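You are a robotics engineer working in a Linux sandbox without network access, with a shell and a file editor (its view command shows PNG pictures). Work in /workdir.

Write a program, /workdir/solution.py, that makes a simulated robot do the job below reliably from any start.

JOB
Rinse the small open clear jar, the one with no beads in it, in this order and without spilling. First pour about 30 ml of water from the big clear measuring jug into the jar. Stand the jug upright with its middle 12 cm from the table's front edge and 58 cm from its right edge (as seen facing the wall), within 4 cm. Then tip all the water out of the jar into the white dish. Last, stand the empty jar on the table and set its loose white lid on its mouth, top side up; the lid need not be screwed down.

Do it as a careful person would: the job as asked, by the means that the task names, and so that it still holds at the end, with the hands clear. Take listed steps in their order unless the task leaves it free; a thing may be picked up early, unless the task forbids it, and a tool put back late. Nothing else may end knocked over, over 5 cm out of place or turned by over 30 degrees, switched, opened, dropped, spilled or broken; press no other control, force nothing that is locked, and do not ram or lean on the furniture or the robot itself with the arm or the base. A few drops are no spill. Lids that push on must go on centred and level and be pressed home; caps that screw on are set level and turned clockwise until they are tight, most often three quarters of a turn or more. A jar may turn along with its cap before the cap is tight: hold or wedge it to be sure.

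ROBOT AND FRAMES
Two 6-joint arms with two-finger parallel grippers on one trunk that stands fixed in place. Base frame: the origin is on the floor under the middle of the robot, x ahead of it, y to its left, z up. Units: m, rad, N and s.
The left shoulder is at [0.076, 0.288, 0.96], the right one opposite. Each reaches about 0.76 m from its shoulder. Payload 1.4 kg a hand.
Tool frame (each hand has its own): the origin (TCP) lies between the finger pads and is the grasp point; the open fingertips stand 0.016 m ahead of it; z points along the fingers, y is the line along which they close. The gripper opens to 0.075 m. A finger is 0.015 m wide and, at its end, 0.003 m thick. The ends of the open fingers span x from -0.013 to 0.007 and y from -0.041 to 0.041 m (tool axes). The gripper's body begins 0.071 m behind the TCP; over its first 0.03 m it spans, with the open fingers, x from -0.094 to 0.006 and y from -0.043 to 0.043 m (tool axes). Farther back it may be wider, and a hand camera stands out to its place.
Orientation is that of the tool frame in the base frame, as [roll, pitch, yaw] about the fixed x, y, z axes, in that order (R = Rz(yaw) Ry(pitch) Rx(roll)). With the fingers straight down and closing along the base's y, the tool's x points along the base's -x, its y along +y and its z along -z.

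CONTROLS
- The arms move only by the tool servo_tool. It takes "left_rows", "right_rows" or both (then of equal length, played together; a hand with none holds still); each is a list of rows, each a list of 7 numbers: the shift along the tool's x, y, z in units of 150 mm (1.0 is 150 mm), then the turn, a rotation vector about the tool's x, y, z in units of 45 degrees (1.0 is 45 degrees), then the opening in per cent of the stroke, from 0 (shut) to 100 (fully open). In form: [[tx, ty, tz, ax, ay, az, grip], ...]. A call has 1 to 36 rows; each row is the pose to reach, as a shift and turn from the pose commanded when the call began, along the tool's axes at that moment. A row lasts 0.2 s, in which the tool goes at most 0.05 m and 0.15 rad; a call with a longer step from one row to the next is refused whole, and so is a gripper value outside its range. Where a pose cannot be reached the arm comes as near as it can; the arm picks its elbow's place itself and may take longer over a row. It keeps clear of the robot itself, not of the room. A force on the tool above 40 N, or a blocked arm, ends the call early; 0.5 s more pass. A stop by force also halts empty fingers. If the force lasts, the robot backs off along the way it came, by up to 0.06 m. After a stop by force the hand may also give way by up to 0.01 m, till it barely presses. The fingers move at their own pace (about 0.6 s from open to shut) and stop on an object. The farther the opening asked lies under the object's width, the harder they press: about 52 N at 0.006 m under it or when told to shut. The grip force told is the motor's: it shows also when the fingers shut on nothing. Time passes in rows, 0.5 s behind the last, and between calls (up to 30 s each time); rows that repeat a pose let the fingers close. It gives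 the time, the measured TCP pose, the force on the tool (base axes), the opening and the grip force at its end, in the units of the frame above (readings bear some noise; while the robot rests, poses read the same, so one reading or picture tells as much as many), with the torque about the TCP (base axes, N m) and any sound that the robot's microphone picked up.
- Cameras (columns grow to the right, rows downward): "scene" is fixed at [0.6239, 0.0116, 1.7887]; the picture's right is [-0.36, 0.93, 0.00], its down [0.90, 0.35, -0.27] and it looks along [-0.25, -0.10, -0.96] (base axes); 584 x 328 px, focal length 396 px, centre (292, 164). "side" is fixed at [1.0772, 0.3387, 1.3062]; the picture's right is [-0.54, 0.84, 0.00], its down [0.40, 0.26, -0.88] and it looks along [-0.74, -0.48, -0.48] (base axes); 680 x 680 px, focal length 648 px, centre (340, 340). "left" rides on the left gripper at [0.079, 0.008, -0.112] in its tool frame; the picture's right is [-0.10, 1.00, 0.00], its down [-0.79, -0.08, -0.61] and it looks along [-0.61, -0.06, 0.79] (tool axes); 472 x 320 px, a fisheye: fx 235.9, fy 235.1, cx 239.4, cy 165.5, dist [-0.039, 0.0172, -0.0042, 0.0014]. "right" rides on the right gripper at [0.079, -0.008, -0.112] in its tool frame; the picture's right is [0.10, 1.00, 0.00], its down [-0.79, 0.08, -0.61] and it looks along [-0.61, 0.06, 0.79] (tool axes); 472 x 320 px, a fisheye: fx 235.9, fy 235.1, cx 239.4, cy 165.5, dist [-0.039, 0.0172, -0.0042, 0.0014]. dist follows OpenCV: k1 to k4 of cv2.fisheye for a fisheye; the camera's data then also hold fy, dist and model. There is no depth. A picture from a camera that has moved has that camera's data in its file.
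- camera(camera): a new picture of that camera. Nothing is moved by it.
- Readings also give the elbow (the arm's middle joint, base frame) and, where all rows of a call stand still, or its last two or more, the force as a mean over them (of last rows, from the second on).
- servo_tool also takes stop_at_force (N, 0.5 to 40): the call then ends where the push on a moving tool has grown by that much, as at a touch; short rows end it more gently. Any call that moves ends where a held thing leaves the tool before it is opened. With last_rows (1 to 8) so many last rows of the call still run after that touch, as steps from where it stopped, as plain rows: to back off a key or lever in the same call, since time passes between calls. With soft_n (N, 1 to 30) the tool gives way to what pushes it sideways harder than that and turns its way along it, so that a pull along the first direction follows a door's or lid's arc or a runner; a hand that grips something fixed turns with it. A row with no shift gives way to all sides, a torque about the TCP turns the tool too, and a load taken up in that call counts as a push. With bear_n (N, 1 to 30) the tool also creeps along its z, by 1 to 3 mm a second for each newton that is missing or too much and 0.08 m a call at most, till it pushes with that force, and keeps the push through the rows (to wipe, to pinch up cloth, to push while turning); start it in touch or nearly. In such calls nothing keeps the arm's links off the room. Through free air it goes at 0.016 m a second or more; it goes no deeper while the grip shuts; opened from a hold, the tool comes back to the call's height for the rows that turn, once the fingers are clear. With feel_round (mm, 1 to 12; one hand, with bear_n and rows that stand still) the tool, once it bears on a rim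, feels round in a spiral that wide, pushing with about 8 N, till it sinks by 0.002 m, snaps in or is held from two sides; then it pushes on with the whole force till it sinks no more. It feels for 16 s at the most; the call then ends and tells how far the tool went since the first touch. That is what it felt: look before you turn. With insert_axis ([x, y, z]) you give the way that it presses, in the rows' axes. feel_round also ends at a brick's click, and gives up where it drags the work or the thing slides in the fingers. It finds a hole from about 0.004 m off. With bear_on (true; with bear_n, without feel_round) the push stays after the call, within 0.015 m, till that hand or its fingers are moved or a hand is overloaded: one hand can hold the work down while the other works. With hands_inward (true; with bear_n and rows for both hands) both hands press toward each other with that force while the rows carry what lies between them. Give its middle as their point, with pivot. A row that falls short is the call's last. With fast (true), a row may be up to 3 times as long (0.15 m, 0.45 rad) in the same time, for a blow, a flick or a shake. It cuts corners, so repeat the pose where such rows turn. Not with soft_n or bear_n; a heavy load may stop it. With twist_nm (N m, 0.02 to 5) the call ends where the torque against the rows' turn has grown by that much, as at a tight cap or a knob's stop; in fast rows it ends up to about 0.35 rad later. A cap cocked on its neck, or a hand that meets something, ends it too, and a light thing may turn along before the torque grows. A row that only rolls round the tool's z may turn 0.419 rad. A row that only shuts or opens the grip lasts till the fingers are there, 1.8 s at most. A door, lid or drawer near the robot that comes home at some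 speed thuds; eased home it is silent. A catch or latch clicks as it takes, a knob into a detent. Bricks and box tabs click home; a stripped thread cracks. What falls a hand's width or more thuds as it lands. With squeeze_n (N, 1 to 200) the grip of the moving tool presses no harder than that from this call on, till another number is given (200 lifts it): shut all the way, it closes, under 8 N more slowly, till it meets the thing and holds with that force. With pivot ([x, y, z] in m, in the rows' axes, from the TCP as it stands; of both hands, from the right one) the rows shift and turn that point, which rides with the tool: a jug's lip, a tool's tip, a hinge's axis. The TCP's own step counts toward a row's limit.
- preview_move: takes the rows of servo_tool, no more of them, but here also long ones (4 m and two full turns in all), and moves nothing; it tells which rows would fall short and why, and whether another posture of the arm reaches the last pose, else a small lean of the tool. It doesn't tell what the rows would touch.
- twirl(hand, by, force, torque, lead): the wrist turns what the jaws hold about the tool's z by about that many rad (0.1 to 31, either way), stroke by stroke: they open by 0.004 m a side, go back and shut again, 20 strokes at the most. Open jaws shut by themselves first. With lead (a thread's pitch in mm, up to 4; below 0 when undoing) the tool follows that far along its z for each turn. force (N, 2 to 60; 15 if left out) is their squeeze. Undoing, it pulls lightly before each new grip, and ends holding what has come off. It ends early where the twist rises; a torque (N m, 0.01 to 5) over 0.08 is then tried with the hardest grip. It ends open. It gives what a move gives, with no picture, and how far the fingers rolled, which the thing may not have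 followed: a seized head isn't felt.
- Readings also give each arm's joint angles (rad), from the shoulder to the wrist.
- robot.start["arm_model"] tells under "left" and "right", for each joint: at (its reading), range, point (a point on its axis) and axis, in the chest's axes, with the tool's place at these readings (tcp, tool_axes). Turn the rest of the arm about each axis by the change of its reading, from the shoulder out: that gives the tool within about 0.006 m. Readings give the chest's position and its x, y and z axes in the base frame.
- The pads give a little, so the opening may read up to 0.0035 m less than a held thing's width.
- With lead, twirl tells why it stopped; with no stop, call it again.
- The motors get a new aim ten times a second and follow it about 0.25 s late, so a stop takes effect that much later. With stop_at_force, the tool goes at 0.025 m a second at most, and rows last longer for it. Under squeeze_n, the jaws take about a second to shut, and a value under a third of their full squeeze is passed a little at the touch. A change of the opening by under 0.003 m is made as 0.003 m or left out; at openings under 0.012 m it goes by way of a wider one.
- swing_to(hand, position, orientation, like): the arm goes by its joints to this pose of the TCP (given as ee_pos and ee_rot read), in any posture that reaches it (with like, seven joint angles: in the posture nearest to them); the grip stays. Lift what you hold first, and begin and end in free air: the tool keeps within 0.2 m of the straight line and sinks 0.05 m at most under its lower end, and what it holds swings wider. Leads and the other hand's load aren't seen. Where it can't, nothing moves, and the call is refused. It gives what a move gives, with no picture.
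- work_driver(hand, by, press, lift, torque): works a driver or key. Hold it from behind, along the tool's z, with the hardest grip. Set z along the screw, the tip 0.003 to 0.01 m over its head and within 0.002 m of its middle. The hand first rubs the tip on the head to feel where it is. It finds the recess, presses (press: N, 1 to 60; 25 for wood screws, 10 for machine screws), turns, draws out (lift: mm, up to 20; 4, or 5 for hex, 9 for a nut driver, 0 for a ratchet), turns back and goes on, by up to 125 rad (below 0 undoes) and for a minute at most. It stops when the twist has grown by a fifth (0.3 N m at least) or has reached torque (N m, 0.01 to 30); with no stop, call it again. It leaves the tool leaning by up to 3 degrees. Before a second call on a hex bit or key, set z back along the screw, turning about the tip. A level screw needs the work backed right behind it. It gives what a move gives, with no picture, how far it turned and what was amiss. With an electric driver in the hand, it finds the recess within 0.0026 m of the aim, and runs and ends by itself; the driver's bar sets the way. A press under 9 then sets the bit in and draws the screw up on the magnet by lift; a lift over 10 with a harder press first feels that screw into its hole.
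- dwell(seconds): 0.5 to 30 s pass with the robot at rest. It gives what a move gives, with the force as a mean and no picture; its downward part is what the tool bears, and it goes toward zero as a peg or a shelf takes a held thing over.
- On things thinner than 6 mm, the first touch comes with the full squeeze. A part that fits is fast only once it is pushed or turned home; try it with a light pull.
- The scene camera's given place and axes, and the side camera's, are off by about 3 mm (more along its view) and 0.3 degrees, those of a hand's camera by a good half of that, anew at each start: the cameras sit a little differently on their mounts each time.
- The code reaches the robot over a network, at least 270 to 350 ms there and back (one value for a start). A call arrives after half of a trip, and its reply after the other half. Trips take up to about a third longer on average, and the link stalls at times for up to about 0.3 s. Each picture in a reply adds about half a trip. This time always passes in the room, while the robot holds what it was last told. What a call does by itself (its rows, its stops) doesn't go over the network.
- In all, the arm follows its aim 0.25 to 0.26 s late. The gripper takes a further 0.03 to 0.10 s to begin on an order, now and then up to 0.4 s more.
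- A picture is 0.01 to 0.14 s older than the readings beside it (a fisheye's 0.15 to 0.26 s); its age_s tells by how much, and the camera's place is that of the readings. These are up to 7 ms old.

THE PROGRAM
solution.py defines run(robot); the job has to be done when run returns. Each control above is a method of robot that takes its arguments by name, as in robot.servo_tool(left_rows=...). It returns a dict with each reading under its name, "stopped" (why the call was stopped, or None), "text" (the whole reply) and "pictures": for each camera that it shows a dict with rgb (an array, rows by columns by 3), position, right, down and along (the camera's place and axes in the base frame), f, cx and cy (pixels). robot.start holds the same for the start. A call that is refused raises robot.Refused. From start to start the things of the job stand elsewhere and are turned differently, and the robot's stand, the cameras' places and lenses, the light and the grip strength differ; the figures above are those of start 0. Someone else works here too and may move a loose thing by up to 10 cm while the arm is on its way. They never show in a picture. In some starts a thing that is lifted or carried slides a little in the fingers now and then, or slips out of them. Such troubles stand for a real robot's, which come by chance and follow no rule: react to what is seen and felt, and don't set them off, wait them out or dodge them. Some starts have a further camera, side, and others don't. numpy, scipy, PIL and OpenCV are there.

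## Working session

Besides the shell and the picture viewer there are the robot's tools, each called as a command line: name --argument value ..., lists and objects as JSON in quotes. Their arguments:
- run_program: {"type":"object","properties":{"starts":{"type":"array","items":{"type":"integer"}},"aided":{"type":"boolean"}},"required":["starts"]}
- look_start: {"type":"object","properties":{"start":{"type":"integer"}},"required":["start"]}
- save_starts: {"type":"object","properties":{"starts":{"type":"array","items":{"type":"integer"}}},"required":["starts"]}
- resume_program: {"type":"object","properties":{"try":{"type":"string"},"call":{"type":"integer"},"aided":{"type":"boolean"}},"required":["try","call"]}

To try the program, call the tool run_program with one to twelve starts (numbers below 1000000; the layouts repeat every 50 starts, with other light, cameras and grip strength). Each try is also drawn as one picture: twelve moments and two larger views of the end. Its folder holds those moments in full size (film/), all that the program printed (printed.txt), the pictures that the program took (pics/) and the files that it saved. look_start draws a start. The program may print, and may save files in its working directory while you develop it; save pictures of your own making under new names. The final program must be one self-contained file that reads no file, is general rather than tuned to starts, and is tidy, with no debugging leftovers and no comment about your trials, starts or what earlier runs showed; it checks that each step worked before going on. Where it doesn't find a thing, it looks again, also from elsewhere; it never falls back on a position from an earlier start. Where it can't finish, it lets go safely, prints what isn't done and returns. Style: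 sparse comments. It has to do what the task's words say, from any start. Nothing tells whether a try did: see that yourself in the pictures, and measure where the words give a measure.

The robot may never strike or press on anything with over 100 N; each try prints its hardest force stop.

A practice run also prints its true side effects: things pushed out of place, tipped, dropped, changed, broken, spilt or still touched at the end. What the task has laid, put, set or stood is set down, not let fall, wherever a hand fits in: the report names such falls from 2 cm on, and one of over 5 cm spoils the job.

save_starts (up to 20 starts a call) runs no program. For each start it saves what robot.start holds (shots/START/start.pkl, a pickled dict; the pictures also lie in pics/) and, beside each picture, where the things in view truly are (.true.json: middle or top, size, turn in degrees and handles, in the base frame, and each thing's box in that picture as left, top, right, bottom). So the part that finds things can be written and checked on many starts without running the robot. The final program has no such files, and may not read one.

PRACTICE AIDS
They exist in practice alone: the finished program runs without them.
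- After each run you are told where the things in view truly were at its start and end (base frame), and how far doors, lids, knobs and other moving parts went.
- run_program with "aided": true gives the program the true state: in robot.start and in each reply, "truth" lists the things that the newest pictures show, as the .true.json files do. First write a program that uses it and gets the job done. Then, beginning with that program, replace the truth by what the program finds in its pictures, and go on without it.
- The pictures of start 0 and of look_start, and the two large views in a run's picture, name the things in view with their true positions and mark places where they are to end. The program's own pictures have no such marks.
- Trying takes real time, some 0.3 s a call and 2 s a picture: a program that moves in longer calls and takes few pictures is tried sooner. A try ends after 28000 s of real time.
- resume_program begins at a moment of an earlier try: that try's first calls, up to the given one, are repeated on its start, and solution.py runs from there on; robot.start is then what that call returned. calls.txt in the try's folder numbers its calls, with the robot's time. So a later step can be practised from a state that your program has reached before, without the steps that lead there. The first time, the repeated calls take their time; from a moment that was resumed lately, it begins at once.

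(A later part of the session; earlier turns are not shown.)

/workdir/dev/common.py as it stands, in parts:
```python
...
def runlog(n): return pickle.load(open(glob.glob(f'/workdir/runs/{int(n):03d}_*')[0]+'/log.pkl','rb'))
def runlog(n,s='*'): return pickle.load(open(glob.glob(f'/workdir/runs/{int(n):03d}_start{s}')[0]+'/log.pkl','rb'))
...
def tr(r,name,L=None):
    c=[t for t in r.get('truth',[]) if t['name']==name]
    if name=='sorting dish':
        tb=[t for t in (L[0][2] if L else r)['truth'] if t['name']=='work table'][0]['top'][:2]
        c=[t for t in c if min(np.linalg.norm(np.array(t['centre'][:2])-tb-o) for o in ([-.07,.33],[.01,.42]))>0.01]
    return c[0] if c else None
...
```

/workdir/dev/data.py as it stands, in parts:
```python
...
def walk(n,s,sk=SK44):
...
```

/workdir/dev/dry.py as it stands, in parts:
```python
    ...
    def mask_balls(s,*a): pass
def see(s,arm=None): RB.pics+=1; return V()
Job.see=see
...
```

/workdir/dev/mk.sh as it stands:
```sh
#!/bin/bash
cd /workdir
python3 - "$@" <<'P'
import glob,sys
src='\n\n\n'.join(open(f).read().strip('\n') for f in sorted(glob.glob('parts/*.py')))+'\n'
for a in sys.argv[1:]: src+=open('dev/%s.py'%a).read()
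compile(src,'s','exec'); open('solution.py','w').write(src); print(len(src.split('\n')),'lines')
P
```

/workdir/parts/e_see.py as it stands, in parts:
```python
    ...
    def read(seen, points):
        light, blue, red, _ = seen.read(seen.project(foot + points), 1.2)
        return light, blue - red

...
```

run_program --starts '[136,137,138,139,140,141,142,143,144,145,146,184]' --aided true

```text
start 136: the program ran to its end; ended at 294 s after 138 calls; force stops 0; side effects: none; picture: runs/045_start136/film.png
truly, at the start (base frame, m): water jug middle [0.546, -0.255, 0.832], turned -170.0 degrees; spare bead jar middle [0.52, 0.043, 0.789], turned 114.0 degrees; work table top [0.7, 0.05, 0.76], turned -90.0 degrees; sorting dish middle [0.504, 0.343, 0.772], turned -132.0 degrees; jar lid middle [0.4, 0.15, 0.766], turned -90.0 degrees; brass bangle middle [0.67, -0.37, 0.762], turned -90.0 degrees; sponge middle [0.63, -0.48, 0.776]; steel bangle middle [0.7, -0.285, 0.762], turned -90.0 degrees; round-nose pliers handle middle [0.582, -0.055, 0.766], turned to -0.0 degrees (shut 0.0, open 15.0); round-nose pliers middle [0.607, -0.051, 0.766], turned -90.0 degrees; gift box lid middle [0.82, -0.31, 0.781], turned -90.0 degrees; gift box middle [0.82, -0.31, 0.773], turned -90.0 degrees
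truly, at the end (base frame, m): water jug middle [0.417, -0.125, 0.832], turned -121.0 degrees; spare bead jar middle [0.415, 0.237, 0.789], turned 63.0 degrees; work table top [0.7, 0.05, 0.76], turned -90.0 degrees; sorting dish middle [0.504, 0.343, 0.772], turned -132.0 degrees; jar lid middle [0.415, 0.237, 0.818], turned -90.0 degrees
truly, parts that move: round-nose pliers handle turns from 0 (shut) to 15 (open) degrees: -0 at the start, -0 to -0 on the way, -0 at the end; cleaner lid turns from 0 (shut) to 100 (open) degrees: -0 at the start, -0 to -0 on the way, -0 at the end; cleaner time key slides from 0 (shut) to 2 (open) mm: -0 at the start, -0 to -0 on the way, -0 at the end; cleaner start key slides from 0 (shut) to 2 (open) mm: -0 at the start, -0 to -0 on the way, -0 at the end; bead drop turns from -125 (shut) to 125 (open) degrees: -101.1 at the start, -101.1 to -101.1 on the way, -101.1 at the end; flat-nose pliers handle turns from 0 (shut) to 24 (open) degrees: -0 at the start, -0 to -0 on the way, -0 at the end; bead drop turns from -125 (shut) to 125 (open) degrees: -101.1 at the start, -101.1 to -101.1 on the way, -101.1 at the end; bead drop turns from -125 (shut) to 125 (open) degrees: 101 at the start, 101 to 101 on the way, 101 at the end
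About 29 ml are in the jar.
Done.

start 137: the program ran to its end; ended at 360 s after 161 calls; force stops 0; side effects: none; picture: runs/045_start137/film.png
truly, at the start (base frame, m): water jug middle [0.591, -0.164, 0.832], turned 180.0 degrees; spare bead jar middle [0.468, 0.098, 0.789], turned -128.0 degrees; work table top [0.8, 0.1, 0.76], turned -90.0 degrees; sorting dish middle [0.61, 0.342, 0.772], turned -53.0 degrees; jar lid middle [0.5, 0.2, 0.766], turned -90.0 degrees; sponge middle [0.73, -0.43, 0.776]; brass bangle middle [0.77, -0.32, 0.762], turned -90.0 degrees; steel bangle middle [0.8, -0.235, 0.762], turned -90.0 degrees; round-nose pliers handle middle [0.682, -0.005, 0.766], turned to -0.0 degrees (shut 0.0, open 15.0); round-nose pliers middle [0.707, -0.001, 0.766], turned -90.0 degrees
truly, at the end (base frame, m): water jug middle [0.522, -0.071, 0.832], turned -110.0 degrees; spare bead jar middle [0.561, 0.139, 0.789], turned -151.0 degrees; work table top [0.8, 0.1, 0.76], turned -90.0 degrees; sorting dish middle [0.61, 0.342, 0.772], turned -53.0 degrees; jar lid middle [0.561, 0.139, 0.818], turned -100.0 degrees
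truly, parts that move: round-nose pliers handle turns from 0 (shut) to 15 (open) degrees: -0 at the start, -0 to -0 on the way, -0 at the end; cleaner start key slides from 0 (shut) to 2 (open) mm: -0 at the start, -0 to -0 on the way, -0 at the end; flat-nose pliers handle turns from 0 (shut) to 24 (open) degrees: -0 at the start, -0 to -0 on the way, -0 at the end; bead drop turns from -125 (shut) to 144 (open) degrees: 135.7 at the start, 135.7 to 135.7 on the way, 135.7 at the end; kitchen scale tare button slides from 0 (shut) to 2 (open) mm: -0 at the start, -0 to -0 on the way, -0 at the end
While pouring 30 ml into the jar: the jar is not where it was.
About 28 ml are in the jar.
Done.

start 138: the program ran to its end; ended at 379 s after 163 calls; force stops 0; side effects: none; picture: runs/045_start138/film.png
truly, at the start (base frame, m): water jug middle [0.63, -0.282, 0.832], turned 105.0 degrees; spare bead jar middle [0.447, 0.004, 0.789], turned -112.0 degrees; work table top [0.8, 0.0, 0.76], turned -90.0 degrees; sorting dish middle [0.523, 0.252, 0.772], turned 36.0 degrees; jar lid middle [0.5, 0.1, 0.766], turned -90.0 degrees
truly, at the end (base frame, m): water jug middle [0.512, -0.159, 0.832], turned -111.0 degrees; spare bead jar middle [0.478, 0.022, 0.789], turned -172.0 degrees; work table top [0.8, 0.0, 0.76], turned -90.0 degrees; sorting dish middle [0.523, 0.252, 0.772], turned 36.0 degrees; jar lid middle [0.478, 0.022, 0.818], turned -96.0 degrees
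truly, parts that move: kitchen scale tare button slides from 0 (shut) to 2 (open) mm: -0 at the start, -0 to -0 on the way, -0 at the end; round-nose pliers handle turns from 0 (shut) to 15 (open) degrees: -0 at the start, -0 to -0 on the way, -0 at the end; bead drop turns from -125 (shut) to 125 (open) degrees: -101.1 at the start, -101.1 to -101.1 on the way, -101.1 at the end; flat-nose pliers handle turns from 0 (shut) to 24 (open) degrees: -0 at the start, -0 to -0 on the way, -0 at the end; cleaner lid turns from 0 (shut) to 100 (open) degrees: -0 at the start, -0 to -0 on the way, -0 at the end; top drawer unit drawer slides from 0 (shut) to 455 (open) mm: 0 at the start, 0 to 0 on the way, 0 at the end
About 27 ml are in the jar.
Done.

start 139: the program ran to its end; ended at 397 s after 172 calls; force stops 0; side effects: none; picture: runs/045_start139/film.png
truly, at the start (base frame, m): water jug middle [0.424, -0.228, 0.832], turned -64.0 degrees; spare bead jar middle [0.607, 0.066, 0.789], turned -175.0 degrees; work table top [0.75, 0.05, 0.76], turned -90.0 degrees; sorting dish middle [0.564, 0.284, 0.772], turned -79.0 degrees; jar lid middle [0.45, 0.15, 0.766], turned -90.0 degrees; round-nose pliers handle middle [0.632, -0.055, 0.766], turned to -0.0 degrees (shut 0.0, open 15.0); sponge middle [0.68, -0.48, 0.776]; brass bangle middle [0.72, -0.37, 0.762], turned -90.0 degrees; round-nose pliers middle [0.657, -0.051, 0.766], turned -90.0 degrees
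truly, at the end (base frame, m): water jug middle [0.462, -0.117, 0.832], turned -131.0 degrees; spare bead jar middle [0.467, 0.241, 0.789], turned 107.0 degrees; work table top [0.75, 0.05, 0.76], turned -90.0 degrees; sorting dish middle [0.564, 0.284, 0.772], turned -79.0 degrees; jar lid middle [0.467, 0.241, 0.818], turned -91.0 degrees
truly, parts that move: round-nose pliers handle turns from 0 (shut) to 15 (open) degrees: -0 at the start, -0 to -0 on the way, -0 at the end; kitchen scale tare button slides from 0 (shut) to 2 (open) mm: -0 at the start, -0 to -0 on the way, -0 at the end; flat-nose pliers handle turns from 0 (shut) to 24 (open) degrees: -0 at the start, -0 to -0 on the way, -0 at the end; cleaner time key slides from 0 (shut) to 2 (open) mm: -0 at the start, -0 to -0 on the way, -0 at the end; cleaner start key slides from 0 (shut) to 2 (open) mm: -0 at the start, -0 to -0 on the way, -0 at the end; bead drop turns from -125 (shut) to 125 (open) degrees: -101.1 at the start, -101.1 to -101.1 on the way, -101.1 at the end
About 26 ml are in the jar.
Done.

start 140: the program ran to its end; ended at 362 s after 157 calls; force stops 0; side effects: none; picture: runs/045_start140/film.png
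truly, at the start (base frame, m): water jug middle [0.584, -0.182, 0.832], turned 169.0 degrees; spare bead jar middle [0.429, 0.115, 0.789], turned 95.0 degrees; work table top [0.75, 0.1, 0.76], turned -90.0 degrees; sorting dish middle [0.581, 0.274, 0.772], turned -137.0 degrees; jar lid middle [0.45, 0.2, 0.766], turned -90.0 degrees; sponge middle [0.68, -0.43, 0.776]; brass bangle middle [0.72, -0.32, 0.762], turned -90.0 degrees; steel bangle middle [0.75, -0.235, 0.762], turned -90.0 degrees; round-nose pliers handle middle [0.632, -0.005, 0.766], turned to -0.0 degrees (shut 0.0, open 15.0); round-nose pliers middle [0.657, -0.001, 0.766], turned -90.0 degrees
truly, at the end (base frame, m): water jug middle [0.47, -0.068, 0.832], turned -110.0 degrees; spare bead jar middle [0.511, 0.12, 0.789], turned 37.0 degrees; work table top [0.75, 0.1, 0.76], turned -90.0 degrees; sorting dish middle [0.581, 0.274, 0.772], turned -137.0 degrees; jar lid middle [0.511, 0.12, 0.818], turned -90.0 degrees
truly, parts that move: round-nose pliers handle turns from 0 (shut) to 15 (open) degrees: -0 at the start, -0 to -0 on the way, -0 at the end; cleaner time key slides from 0 (shut) to 2 (open) mm: -0 at the start, -0 to -0 on the way, -0 at the end; cleaner start key slides from 0 (shut) to 2 (open) mm: -0 at the start, -0 to -0 on the way, -0 at the end; cleaner lid turns from 0 (shut) to 100 (open) degrees: -0 at the start, -0 to -0 on the way, -0 at the end; bead drop turns from -125 (shut) to 125 (open) degrees: -101.1 at the start, -101.1 to -101.1 on the way, -101.1 at the end; bead drop turns from -125 (shut) to 125 (open) degrees: 101 at the start, 101 to 101 on the way, 101 at the end; bead drop turns from -136 (shut) to 125 (open) degrees: -128.7 at the start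, -128.7 to -128.7 on the way, -128.7 at the end; bead drop turns from -125 (shut) to 125 (open) degrees: -101.1 at the start, -101.1 to -101.1 on the way, -101.1 at the end
About 27 ml are in the jar.
While standing the jug at its place: the jug does not stand at its place.
Done.

start 141: the program ran to its end; ended at 349 s after 161 calls; force stops 0; side effects: none; picture: runs/045_start141/film.png
truly, at the start (base frame, m): water jug middle [0.581, -0.23, 0.832], turned 106.0 degrees; spare bead jar middle [0.431, 0.031, 0.789], turned 54.0 degrees; work table top [0.75, 0.05, 0.76], turned -90.0 degrees; sorting dish middle [0.489, 0.271, 0.772], turned 120.0 degrees; jar lid middle [0.45, 0.15, 0.766], turned -90.0 degrees; brass bangle middle [0.72, -0.37, 0.762], turned -90.0 degrees; sponge middle [0.68, -0.48, 0.776]; round-nose pliers handle middle [0.632, -0.055, 0.766], turned to -0.0 degrees (shut 0.0, open 15.0); steel bangle middle [0.75, -0.285, 0.762], turned -90.0 degrees; round-nose pliers middle [0.657, -0.051, 0.766], turned -90.0 degrees
truly, at the end (base frame, m): water jug middle [0.47, -0.108, 0.832], turned -110.0 degrees; spare bead jar middle [0.449, 0.063, 0.789], turned 6.0 degrees; work table top [0.75, 0.05, 0.76], turned -90.0 degrees; sorting dish middle [0.489, 0.271, 0.772], turned 120.0 degrees; jar lid middle [0.449, 0.063, 0.818], turned -90.0 degrees
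truly, parts that move: round-nose pliers handle turns from 0 (shut) to 15 (open) degrees: -0 at the start, -0 to -0 on the way, -0 at the end; kitchen scale tare button slides from 0 (shut) to 2 (open) mm: -0 at the start, -0 to -0 on the way, -0 at the end; cleaner lid turns from 0 (shut) to 100 (open) degrees: -0 at the start, -0 to -0 on the way, -0 at the end; flat-nose pliers handle turns from 0 (shut) to 24 (open) degrees: -0 at the start, -0 to -0 on the way, -0 at the end; top drawer unit drawer slides from 0 (shut) to 455 (open) mm: 0 at the start, 0 to 0 on the way, 0 at the end
About 31 ml are in the jar.
Done.

start 142: the program ran to its end; ended at 331 s after 148 calls; force stops 0; side effects: none; picture: runs/045_start142/film.png
truly, at the start (base frame, m): water jug middle [0.652, -0.18, 0.832], turned -150.0 degrees; spare bead jar middle [0.551, 0.086, 0.789], turned -177.0 degrees; work table top [0.8, 0.1, 0.76], turned -90.0 degrees; sorting dish middle [0.626, 0.339, 0.772], turned -11.0 degrees; jar lid middle [0.5, 0.2, 0.766], turned -90.0 degrees; sponge middle [0.73, -0.43, 0.776]; brass bangle middle [0.77, -0.32, 0.762], turned -90.0 degrees; steel bangle middle [0.8, -0.235, 0.762], turned -90.0 degrees; round-nose pliers handle middle [0.682, -0.005, 0.766], turned to -0.0 degrees (shut 0.0, open 15.0); round-nose pliers middle [0.707, -0.001, 0.766], turned -90.0 degrees
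truly, at the end (base frame, m): water jug middle [0.519, -0.077, 0.832], turned -121.0 degrees; spare bead jar middle [0.521, 0.278, 0.789], turned 159.0 degrees; work table top [0.8, 0.1, 0.76], turned -90.0 degrees; sorting dish middle [0.626, 0.339, 0.772], turned -11.0 degrees; jar lid middle [0.521, 0.278, 0.818], turned -90.0 degrees
truly, parts that move: round-nose pliers handle turns from 0 (shut) to 15 (open) degrees: -0 at the start, -0 to -0 on the way, -0 at the end; cleaner lid turns from 0 (shut) to 100 (open) degrees: -0 at the start, -0 to -0 on the way, -0 at the end; bead drop turns from -125 (shut) to 125 (open) degrees: -101.1 at the start, -101.1 to -101.1 on the way, -101.1 at the end; bead drop turns from -125 (shut) to 125 (open) degrees: 101 at the start, 101 to 101 on the way, 101 at the end; bead drop turns from -125 (shut) to 144 (open) degrees: 135.7 at the start, 135.7 to 135.7 on the way, 135.7 at the end; bead drop turns from -125 (shut) to 133 (open) degrees: 125.6 at the start, 125.6 to 125.6 on the way, 125.6 at the end; bead drop turns from -125 (shut) to 125 (open) degrees: -101.1 at the start, -101.1 to -101.1 on the way, -101.1 at the end
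About 29 ml are in the jar.
Done.

start 143: the program ran to its end; ended at 288 s after 135 calls; force stops 0; side effects: none; picture: runs/045_start143/film.png
truly, at the start (base frame, m): water jug middle [0.6, -0.288, 0.832], turned 137.0 degrees; spare bead jar middle [0.526, 0.004, 0.789], turned 148.0 degrees; work table top [0.8, 0.0, 0.76], turned -90.0 degrees; sorting dish middle [0.648, 0.097, 0.772], turned -168.0 degrees; jar lid middle [0.5, 0.1, 0.766], turned -90.0 degrees
truly, at the end (base frame, m): water jug middle [0.518, -0.162, 0.832], turned -131.0 degrees; spare bead jar middle [0.481, 0.017, 0.789], turned -152.0 degrees; work table top [0.8, 0.0, 0.76], turned -90.0 degrees; sorting dish middle [0.648, 0.096, 0.772], turned -168.0 degrees; jar lid middle [0.481, 0.017, 0.818], turned -89.0 degrees
truly, parts that move: round-nose pliers handle turns from 0 (shut) to 15 (open) degrees: -0 at the start, -0 to -0 on the way, -0 at the end; cleaner time key slides from 0 (shut) to 2 (open) mm: -0 at the start, -0 to -0 on the way, -0 at the end; cleaner start key slides from 0 (shut) to 2 (open) mm: -0 at the start, -0 to -0 on the way, -0 at the end; bead drop turns from -125 (shut) to 125 (open) degrees: -101.1 at the start, -101.1 to -101.1 on the way, -101.1 at the end; bead drop turns from -125 (shut) to 125 (open) degrees: -67.2 at the start, -67.2 to -67.2 on the way, -67.2 at the end; bead drop turns from -125 (shut) to 125 (open) degrees: 101 at the start, 101 to 101 on the way, 101 at the end; flat-nose pliers handle turns from 0 (shut) to 24 (open) degrees: -0 at the start, -0 to -0 on the way, -0 at the end
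About 31 ml are in the jar.
Done.

start 144: the program ran to its end; ended at 311 s after 144 calls; force stops 0; side effects: none; picture: runs/045_start144/film.png
truly, at the start (base frame, m): water jug middle [0.537, -0.217, 0.832], turned -173.0 degrees; spare bead jar middle [0.417, 0.054, 0.789], turned 11.0 degrees; work table top [0.75, 0.05, 0.76], turned -90.0 degrees; sorting dish middle [0.491, 0.265, 0.772], turned 85.0 degrees; jar lid middle [0.45, 0.15, 0.766], turned -90.0 degrees; brass bangle middle [0.72, -0.37, 0.762], turned -90.0 degrees; sponge middle [0.68, -0.48, 0.776]; round-nose pliers handle middle [0.632, -0.055, 0.766], turned to -0.0 degrees (shut 0.0, open 15.0); steel bangle middle [0.75, -0.285, 0.762], turned -90.0 degrees; round-nose pliers middle [0.657, -0.051, 0.766], turned -90.0 degrees
truly, at the end (base frame, m): water jug middle [0.471, -0.117, 0.832], turned -110.0 degrees; spare bead jar middle [0.55, 0.155, 0.789], turned 107.0 degrees; work table top [0.75, 0.05, 0.76], turned -90.0 degrees; sorting dish middle [0.491, 0.265, 0.772], turned 85.0 degrees; jar lid middle [0.55, 0.155, 0.818], turned -90.0 degrees
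truly, parts that move: round-nose pliers handle turns from 0 (shut) to 15 (open) degrees: -0 at the start, -0 to -0 on the way, -0 at the end; cleaner time key slides from 0 (shut) to 2 (open) mm: -0 at the start, -0 to -0 on the way, -0 at the end; cleaner start key slides from 0 (shut) to 2 (open) mm: -0 at the start, -0 to -0 on the way, -0 at the end; flat-nose pliers handle turns from 0 (shut) to 24 (open) degrees: -0 at the start, -0 to -0 on the way, -0 at the end; kitchen scale tare button slides from 0 (shut) to 2 (open) mm: -0 at the start, -0 to -0 on the way, -0 at the end; bead drop turns from -125 (shut) to 125 (open) degrees: -101.1 at the start, -101.1 to -101.1 on the way, -101.1 at the end; bead drop turns from -125 (shut) to 125 (open) degrees: -67.2 at the start, -67.2 to -67.2 on the way, -67.2 at the end; bead drop turns from -136 (shut) to 125 (open) degrees: -128.7 at the start, -128.7 to -128.7 on the way, -128.7 at the end
About 29 ml are in the jar.
Done.

start 145: the simulator could not run this start; take another

start 146: the program ran to its end; ended at 382 s after 158 calls; force stops 0; side effects: none; picture: runs/045_start146/film.png
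truly, at the start (base frame, m): water jug middle [0.467, -0.252, 0.832], turned 21.0 degrees; spare bead jar middle [0.492, 0.079, 0.789], turned 76.0 degrees; work table top [0.7, 0.05, 0.76], turned -90.0 degrees; sorting dish middle [0.451, 0.248, 0.772], turned 173.0 degrees; jar lid middle [0.4, 0.15, 0.766], turned -90.0 degrees; sponge middle [0.63, -0.48, 0.776]; brass bangle middle [0.67, -0.37, 0.762], turned -90.0 degrees; round-nose pliers handle middle [0.582, -0.055, 0.766], turned to -0.0 degrees (shut 0.0, open 15.0); round-nose pliers middle [0.607, -0.051, 0.766], turned -90.0 degrees; steel bangle middle [0.7, -0.285, 0.762], turned -90.0 degrees
truly, at the end (base frame, m): water jug middle [0.426, -0.111, 0.832], turned -121.0 degrees; spare bead jar middle [0.506, 0.139, 0.789], turned 165.0 degrees; work table top [0.7, 0.05, 0.76], turned -90.0 degrees; sorting dish middle [0.451, 0.248, 0.772], turned 173.0 degrees; jar lid middle [0.506, 0.139, 0.818], turned -89.0 degrees
truly, parts that move: round-nose pliers handle turns from 0 (shut) to 15 (open) degrees: -0 at the start, -0 to -0 on the way, -0 at the end; kitchen scale tare button slides from 0 (shut) to 2 (open) mm: -0 at the start, -0 to -0 on the way, -0 at the end; flat-nose pliers handle turns from 0 (shut) to 24 (open) degrees: -0 at the start, -0 to -0 on the way, -0 at the end; bead drop turns from -125 (shut) to 144 (open) degrees: 135.7 at the start, 135.7 to 135.7 on the way, 135.7 at the end; bead drop turns from -125 (shut) to 125 (open) degrees: -101.1 at the start, -101.1 to -101.1 on the way, -101.1 at the end; bead drop turns from -125 (shut) to 125 (open) degrees: -67.2 at the start, -67.2 to -67.2 on the way, -67.2 at the end
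About 28 ml are in the jar.
Done.

start 184: the program ran to its end; ended at 370 s after 158 calls; force stops 0; side effects: none; picture: runs/045_start184/film.png
truly, at the start (base frame, m): water jug middle [0.513, -0.283, 0.832], turned 41.0 degrees; spare bead jar middle [0.472, 0.046, 0.789], turned 179.0 degrees; work table top [0.7, 0.0, 0.76], turned -90.0 degrees; sorting dish middle [0.457, 0.205, 0.772], turned -25.0 degrees; jar lid middle [0.4, 0.1, 0.766], turned -90.0 degrees; round-nose pliers handle middle [0.582, -0.105, 0.766], turned to -0.0 degrees (shut 0.0, open 15.0); round-nose pliers middle [0.607, -0.101, 0.766], turned -90.0 degrees; brass bangle middle [0.67, -0.42, 0.762], turned -90.0 degrees; steel bangle middle [0.7, -0.335, 0.762], turned -90.0 degrees; sponge middle [0.63, -0.53, 0.776]; heart charm middle [0.8, -0.172, 0.77], turned 20.0 degrees; gift box lid middle [0.82, -0.36, 0.781], turned -90.0 degrees; gift box middle [0.82, -0.36, 0.773], turned -90.0 degrees
truly, at the end (base frame, m): water jug middle [0.424, -0.172, 0.832], turned -120.0 degrees; spare bead jar middle [0.497, 0.096, 0.789], turned -103.0 degrees; work table top [0.7, 0.0, 0.76], turned -90.0 degrees; sorting dish middle [0.457, 0.205, 0.772], turned -25.0 degrees; jar lid middle [0.497, 0.096, 0.818], turned -92.0 degrees
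truly, parts that move: round-nose pliers handle turns from 0 (shut) to 15 (open) degrees: -0 at the start, -0 to -0 on the way, -0 at the end; kitchen scale tare button slides from 0 (shut) to 2 (open) mm: -0 at the start, -0 to -0 on the way, -0 at the end; cleaner time key slides from 0 (shut) to 2 (open) mm: -0 at the start, -0 to -0 on the way, -0 at the end; cleaner start key slides from 0 (shut) to 2 (open) mm: -0 at the start, -0 to -0 on the way, -0 at the end; flat-nose pliers handle turns from 0 (shut) to 24 (open) degrees: -0 at the start, -0 to -0 on the way, -0 at the end; bead drop turns from -136 (shut) to 125 (open) degrees: -128.7 at the start, -128.7 to -128.7 on the way, -128.7 at the end
About 27 ml are in the jar.
Done.
```

```bash
cd /workdir; sed -i 's/^def see(s,arm=None): RB.pics+=1; return V()/V.clear=np.ones((9,9),"f4")\n&/' dev/dry.py; for s in 137 140; do echo; echo $s; grep -v "ml 0.0" runs/045_start$s/log.txt | grep -B5 -A7 "TROUBLE\|MOVED" | cut -c1-150; done; echo; grep -A14 "end stand_jug" runs/045_start143/log.txt | cut -c1-150; cat > /tmp/t.py <<'E'
exec(open('dev/common.py').read())
L=runlog(45,143); last=None
for i,(n,kw,r,nt) in enumerate(L):
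    t=tr(r,'sorting dish',L)
    if t and (t['centre'],t['yaw'])!=last: last=(t['centre'],t['yaw']); print(i,nt.get('where'),last)
E
python3 /tmp/t.py
```

```text
137
14 t33 survey {'jar': [0.0, 9.0, -0.0], 'lid': [-0.0, 9.0, -0.0], 'dish': [-1.0, 8.0, -1.0], 'jug': [-1.0, 6.0, -1.0]}
14 t33 skew [ 0.3 -1.4 -0.6] [ 4.3 -0.7 -2.2] edges 0.401 -0.647
16 t42 confirm jug True 0.66/0.66 [ 7.8  1.5 -0.3]
18 t46 confirm jug True 0.66/0.66 [ 9.7 -0.4 -1.5]
18 t46 jug [6.6 0.  0.2] yaw 0.5 level 0.0378 onset 61.4
20 t60 *** MOVED jar [  5. -85.   0.]
21 t60 TROUBLE in confirm : the jar is not where it was
23 t67 survey {'jar': [0.0, 9.0, -0.0], 'lid': [-0.0, 9.0, -0.0], 'dish': [-1.0, 8.0, -1.0], 'jug': [7.0, 0.0, 0.0]}
23 t67 == end recover
25 t74 confirm jar True 0.54/0.54 [-3.  -3.4  0.7]
26 t78 reach jar track [-1.3  1.4 -0.1]
28 t83 lift jar left w 0.0448 weight 0.0 track [-2.1  2.6 -7. ]
32 t91 set_down [476.  40. 760.]
33 t98 == end move_jar

140
96 t174 ml 23.4 tilt 67.3 goal 67.4 true 65.0 [ 3.4  1.2 72.7]
99 t178 ml 27.4 tilt 62.5 goal 62.4 true 60.9 [ 1.7 -0.3 71.1]
100 t184 == end fill
108 t207 set_down [472.1 -58.4 760. ]
111 t216 confirm jug False 0.45/0.45 [ 9.  16.   0.3]
111 t216 TROUBLE in stand_jug : the jug does not stand at its place
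112 t216 survey {'lid': [-3.0, -3.0, -0.0], 'dish': [-4.0, -3.0, -1.0], 'jar': [-1.0, 1.0, 1.0], 'jug': [9.0, 16.0, 0.0]}
112 t216 == end recover
114 t225 confirm jug True 0.47/0.47 [ 1.9  3.3 -7.4]
116 t229 confirm jug True 0.55/0.55 [  2.5   2.3 -14.3]
116 t229 jug [-0.3  0.9 -0.2] yaw -2.8 level 0.0301 onset 64.2
117 t237 == end stand_jug
119 t242 confirm dish True 0.68/0.68 [-1.6  1.1 -0. ]

95 t171 == end stand_jug
97 t178 confirm dish True 0.60/0.60 [-0.5 -3.7  1.9]
99 t181 confirm jar True 0.56/0.56 [ 0.8 -5.5  0.2]
101 t184 confirm jar True 0.30/0.30 [ 5.  -7.8  2.4]
101 t184 across [ 1.  -5.3  3.8]
102 t188 reach jar track [-0.4  0.5  1.8]
104 t192 lift jar left w 0.0449 weight 0.0 track [-2.2  1.9 -7.4]
106 t196 confirm dish True 0.64/0.64 [ 1.  -3.6  1.9]
114 t229 set_down [479.  20. 760.]
115 t229 confirm jar True 0.43/0.43 [3.9 0.4 1.9]
115 t229 ml 0.0 
115 t229 == end empty
117 t234 confirm lid True 0.67/0.67 [-2.2 -3.4 -1. ]
118 t238 reach lid track [-0.2 -1.5  2.4]
119 t238 lid_seen [0.64] [-1.2 -2.7  0.2] tilt 0.1 z -1.7 like 0.28 ('true', array([22., 83.,  0.]), 0)
0 None ([0.648, 0.097, 0.772], -168.0)
110 empty ([0.648, 0.096, 0.772], -168.0)
```

```bash
cd /workdir; bash dev/mk.sh; export OMP_NUM_THREADS=1; python3 dev/dry.py 33 34 | cut -c1-200; head -32 solution.py; awk 'length>120' solution.py | wc -l; python3 -m pyflakes solution.py 2>&1 | head; grep -n "open(\|truth\|pickle\|sleep" solution.py; grep -n "^\s*#" solution.py | grep -v -- "-----" | cut -c1-150; python3 - <<'E'
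import re,ast
s=open('/workdir/solution.py').read(); t=ast.parse(s)
names=[n.name for n in ast.walk(t) if isinstance(n,(ast.FunctionDef,ast.ClassDef))]+[x.id for n in t.body if isinstance(n,ast.Assign) for tg in n.targets for x in ast.walk(tg) if isinstance(x,ast.Name)]
print('unused',[n for n in names if len(re.findall(r'\b%s\b'%n,s))<2])
E
cp solution.py old/clean_v2.py
```

```text
1594 lines
33 t330 p49 cpu4 jarl rim jug jarl lid []
34 t294 p47 cpu6 rim jug jarl lid []
"""Rinses the open jar: pours 30 ml into it, stands the jug, empties the jar into the dish and sets its lid on."""
import cv2
import numpy as np
from scipy.spatial.transform import Rotation

RAD = np.pi / 180
X, Y, UP = np.eye(3)
TABLE_Z = 0.76


class Trouble(Exception):
    pass


# ---------------------------------------------------------------- geometry
# Poses are 4 x 4 arrays; most functions also take whole stacks of them.

def about(axis, angle):
    k = np.cross(np.eye(3), axis)
    angle = np.asarray(angle)[..., None, None]
    return np.eye(3) + np.sin(angle) * k + (1 - np.cos(angle)) * (k @ k)


def turn(v):
    v = np.asarray(v, float)
    return Rotation.from_rotvec(v.reshape(-1, 3)).as_matrix().reshape(v.shape[:-1] + (3, 3))


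def turn_of(rot):
    return Rotation.from_matrix(rot.reshape(-1, 3, 3)).as_rotvec().reshape(rot.shape[:-1])


0
python3.13: No module named pyflakes
16:# Poses are 4 x 4 arrays; most functions also take whole stacks of them.
116:# Balls (x, y, z, radius) that cover a finger and the rest of the hand.
173:# Balls that cover each thing, in its own frame.
476:# A thing's frame has its origin under its middle; the jug's x points to the spout.
477:# A rating tells how well a picture agrees with each trial place: about 0 for bare table.
491:# A patch of each thing (radius, height), the radius of the table round it, and its likely tints against that table.
739:    # The ring hides the water behind it, and so does the label where it is on the near wall.
753:# Upright cylinders (thing, shift along its x, radius, height) that stand for the things.
976:# The least ratings at which a thing counts as seen, by the fixed camera and by a hand's.
1000:    # Looking
1133:    # Picking up and setting down
1227:    # Filling the jar
1316:            # A small difference may also lie in the cameras.
1430:    # Emptying and closing the jar
1490:        # Tipped slowly, the water would cling to the jar's wall and run off beside the dish.
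1532:        # Opened only a little at first, the fingers keep the lid from sliding off while it settles.
unused []
```

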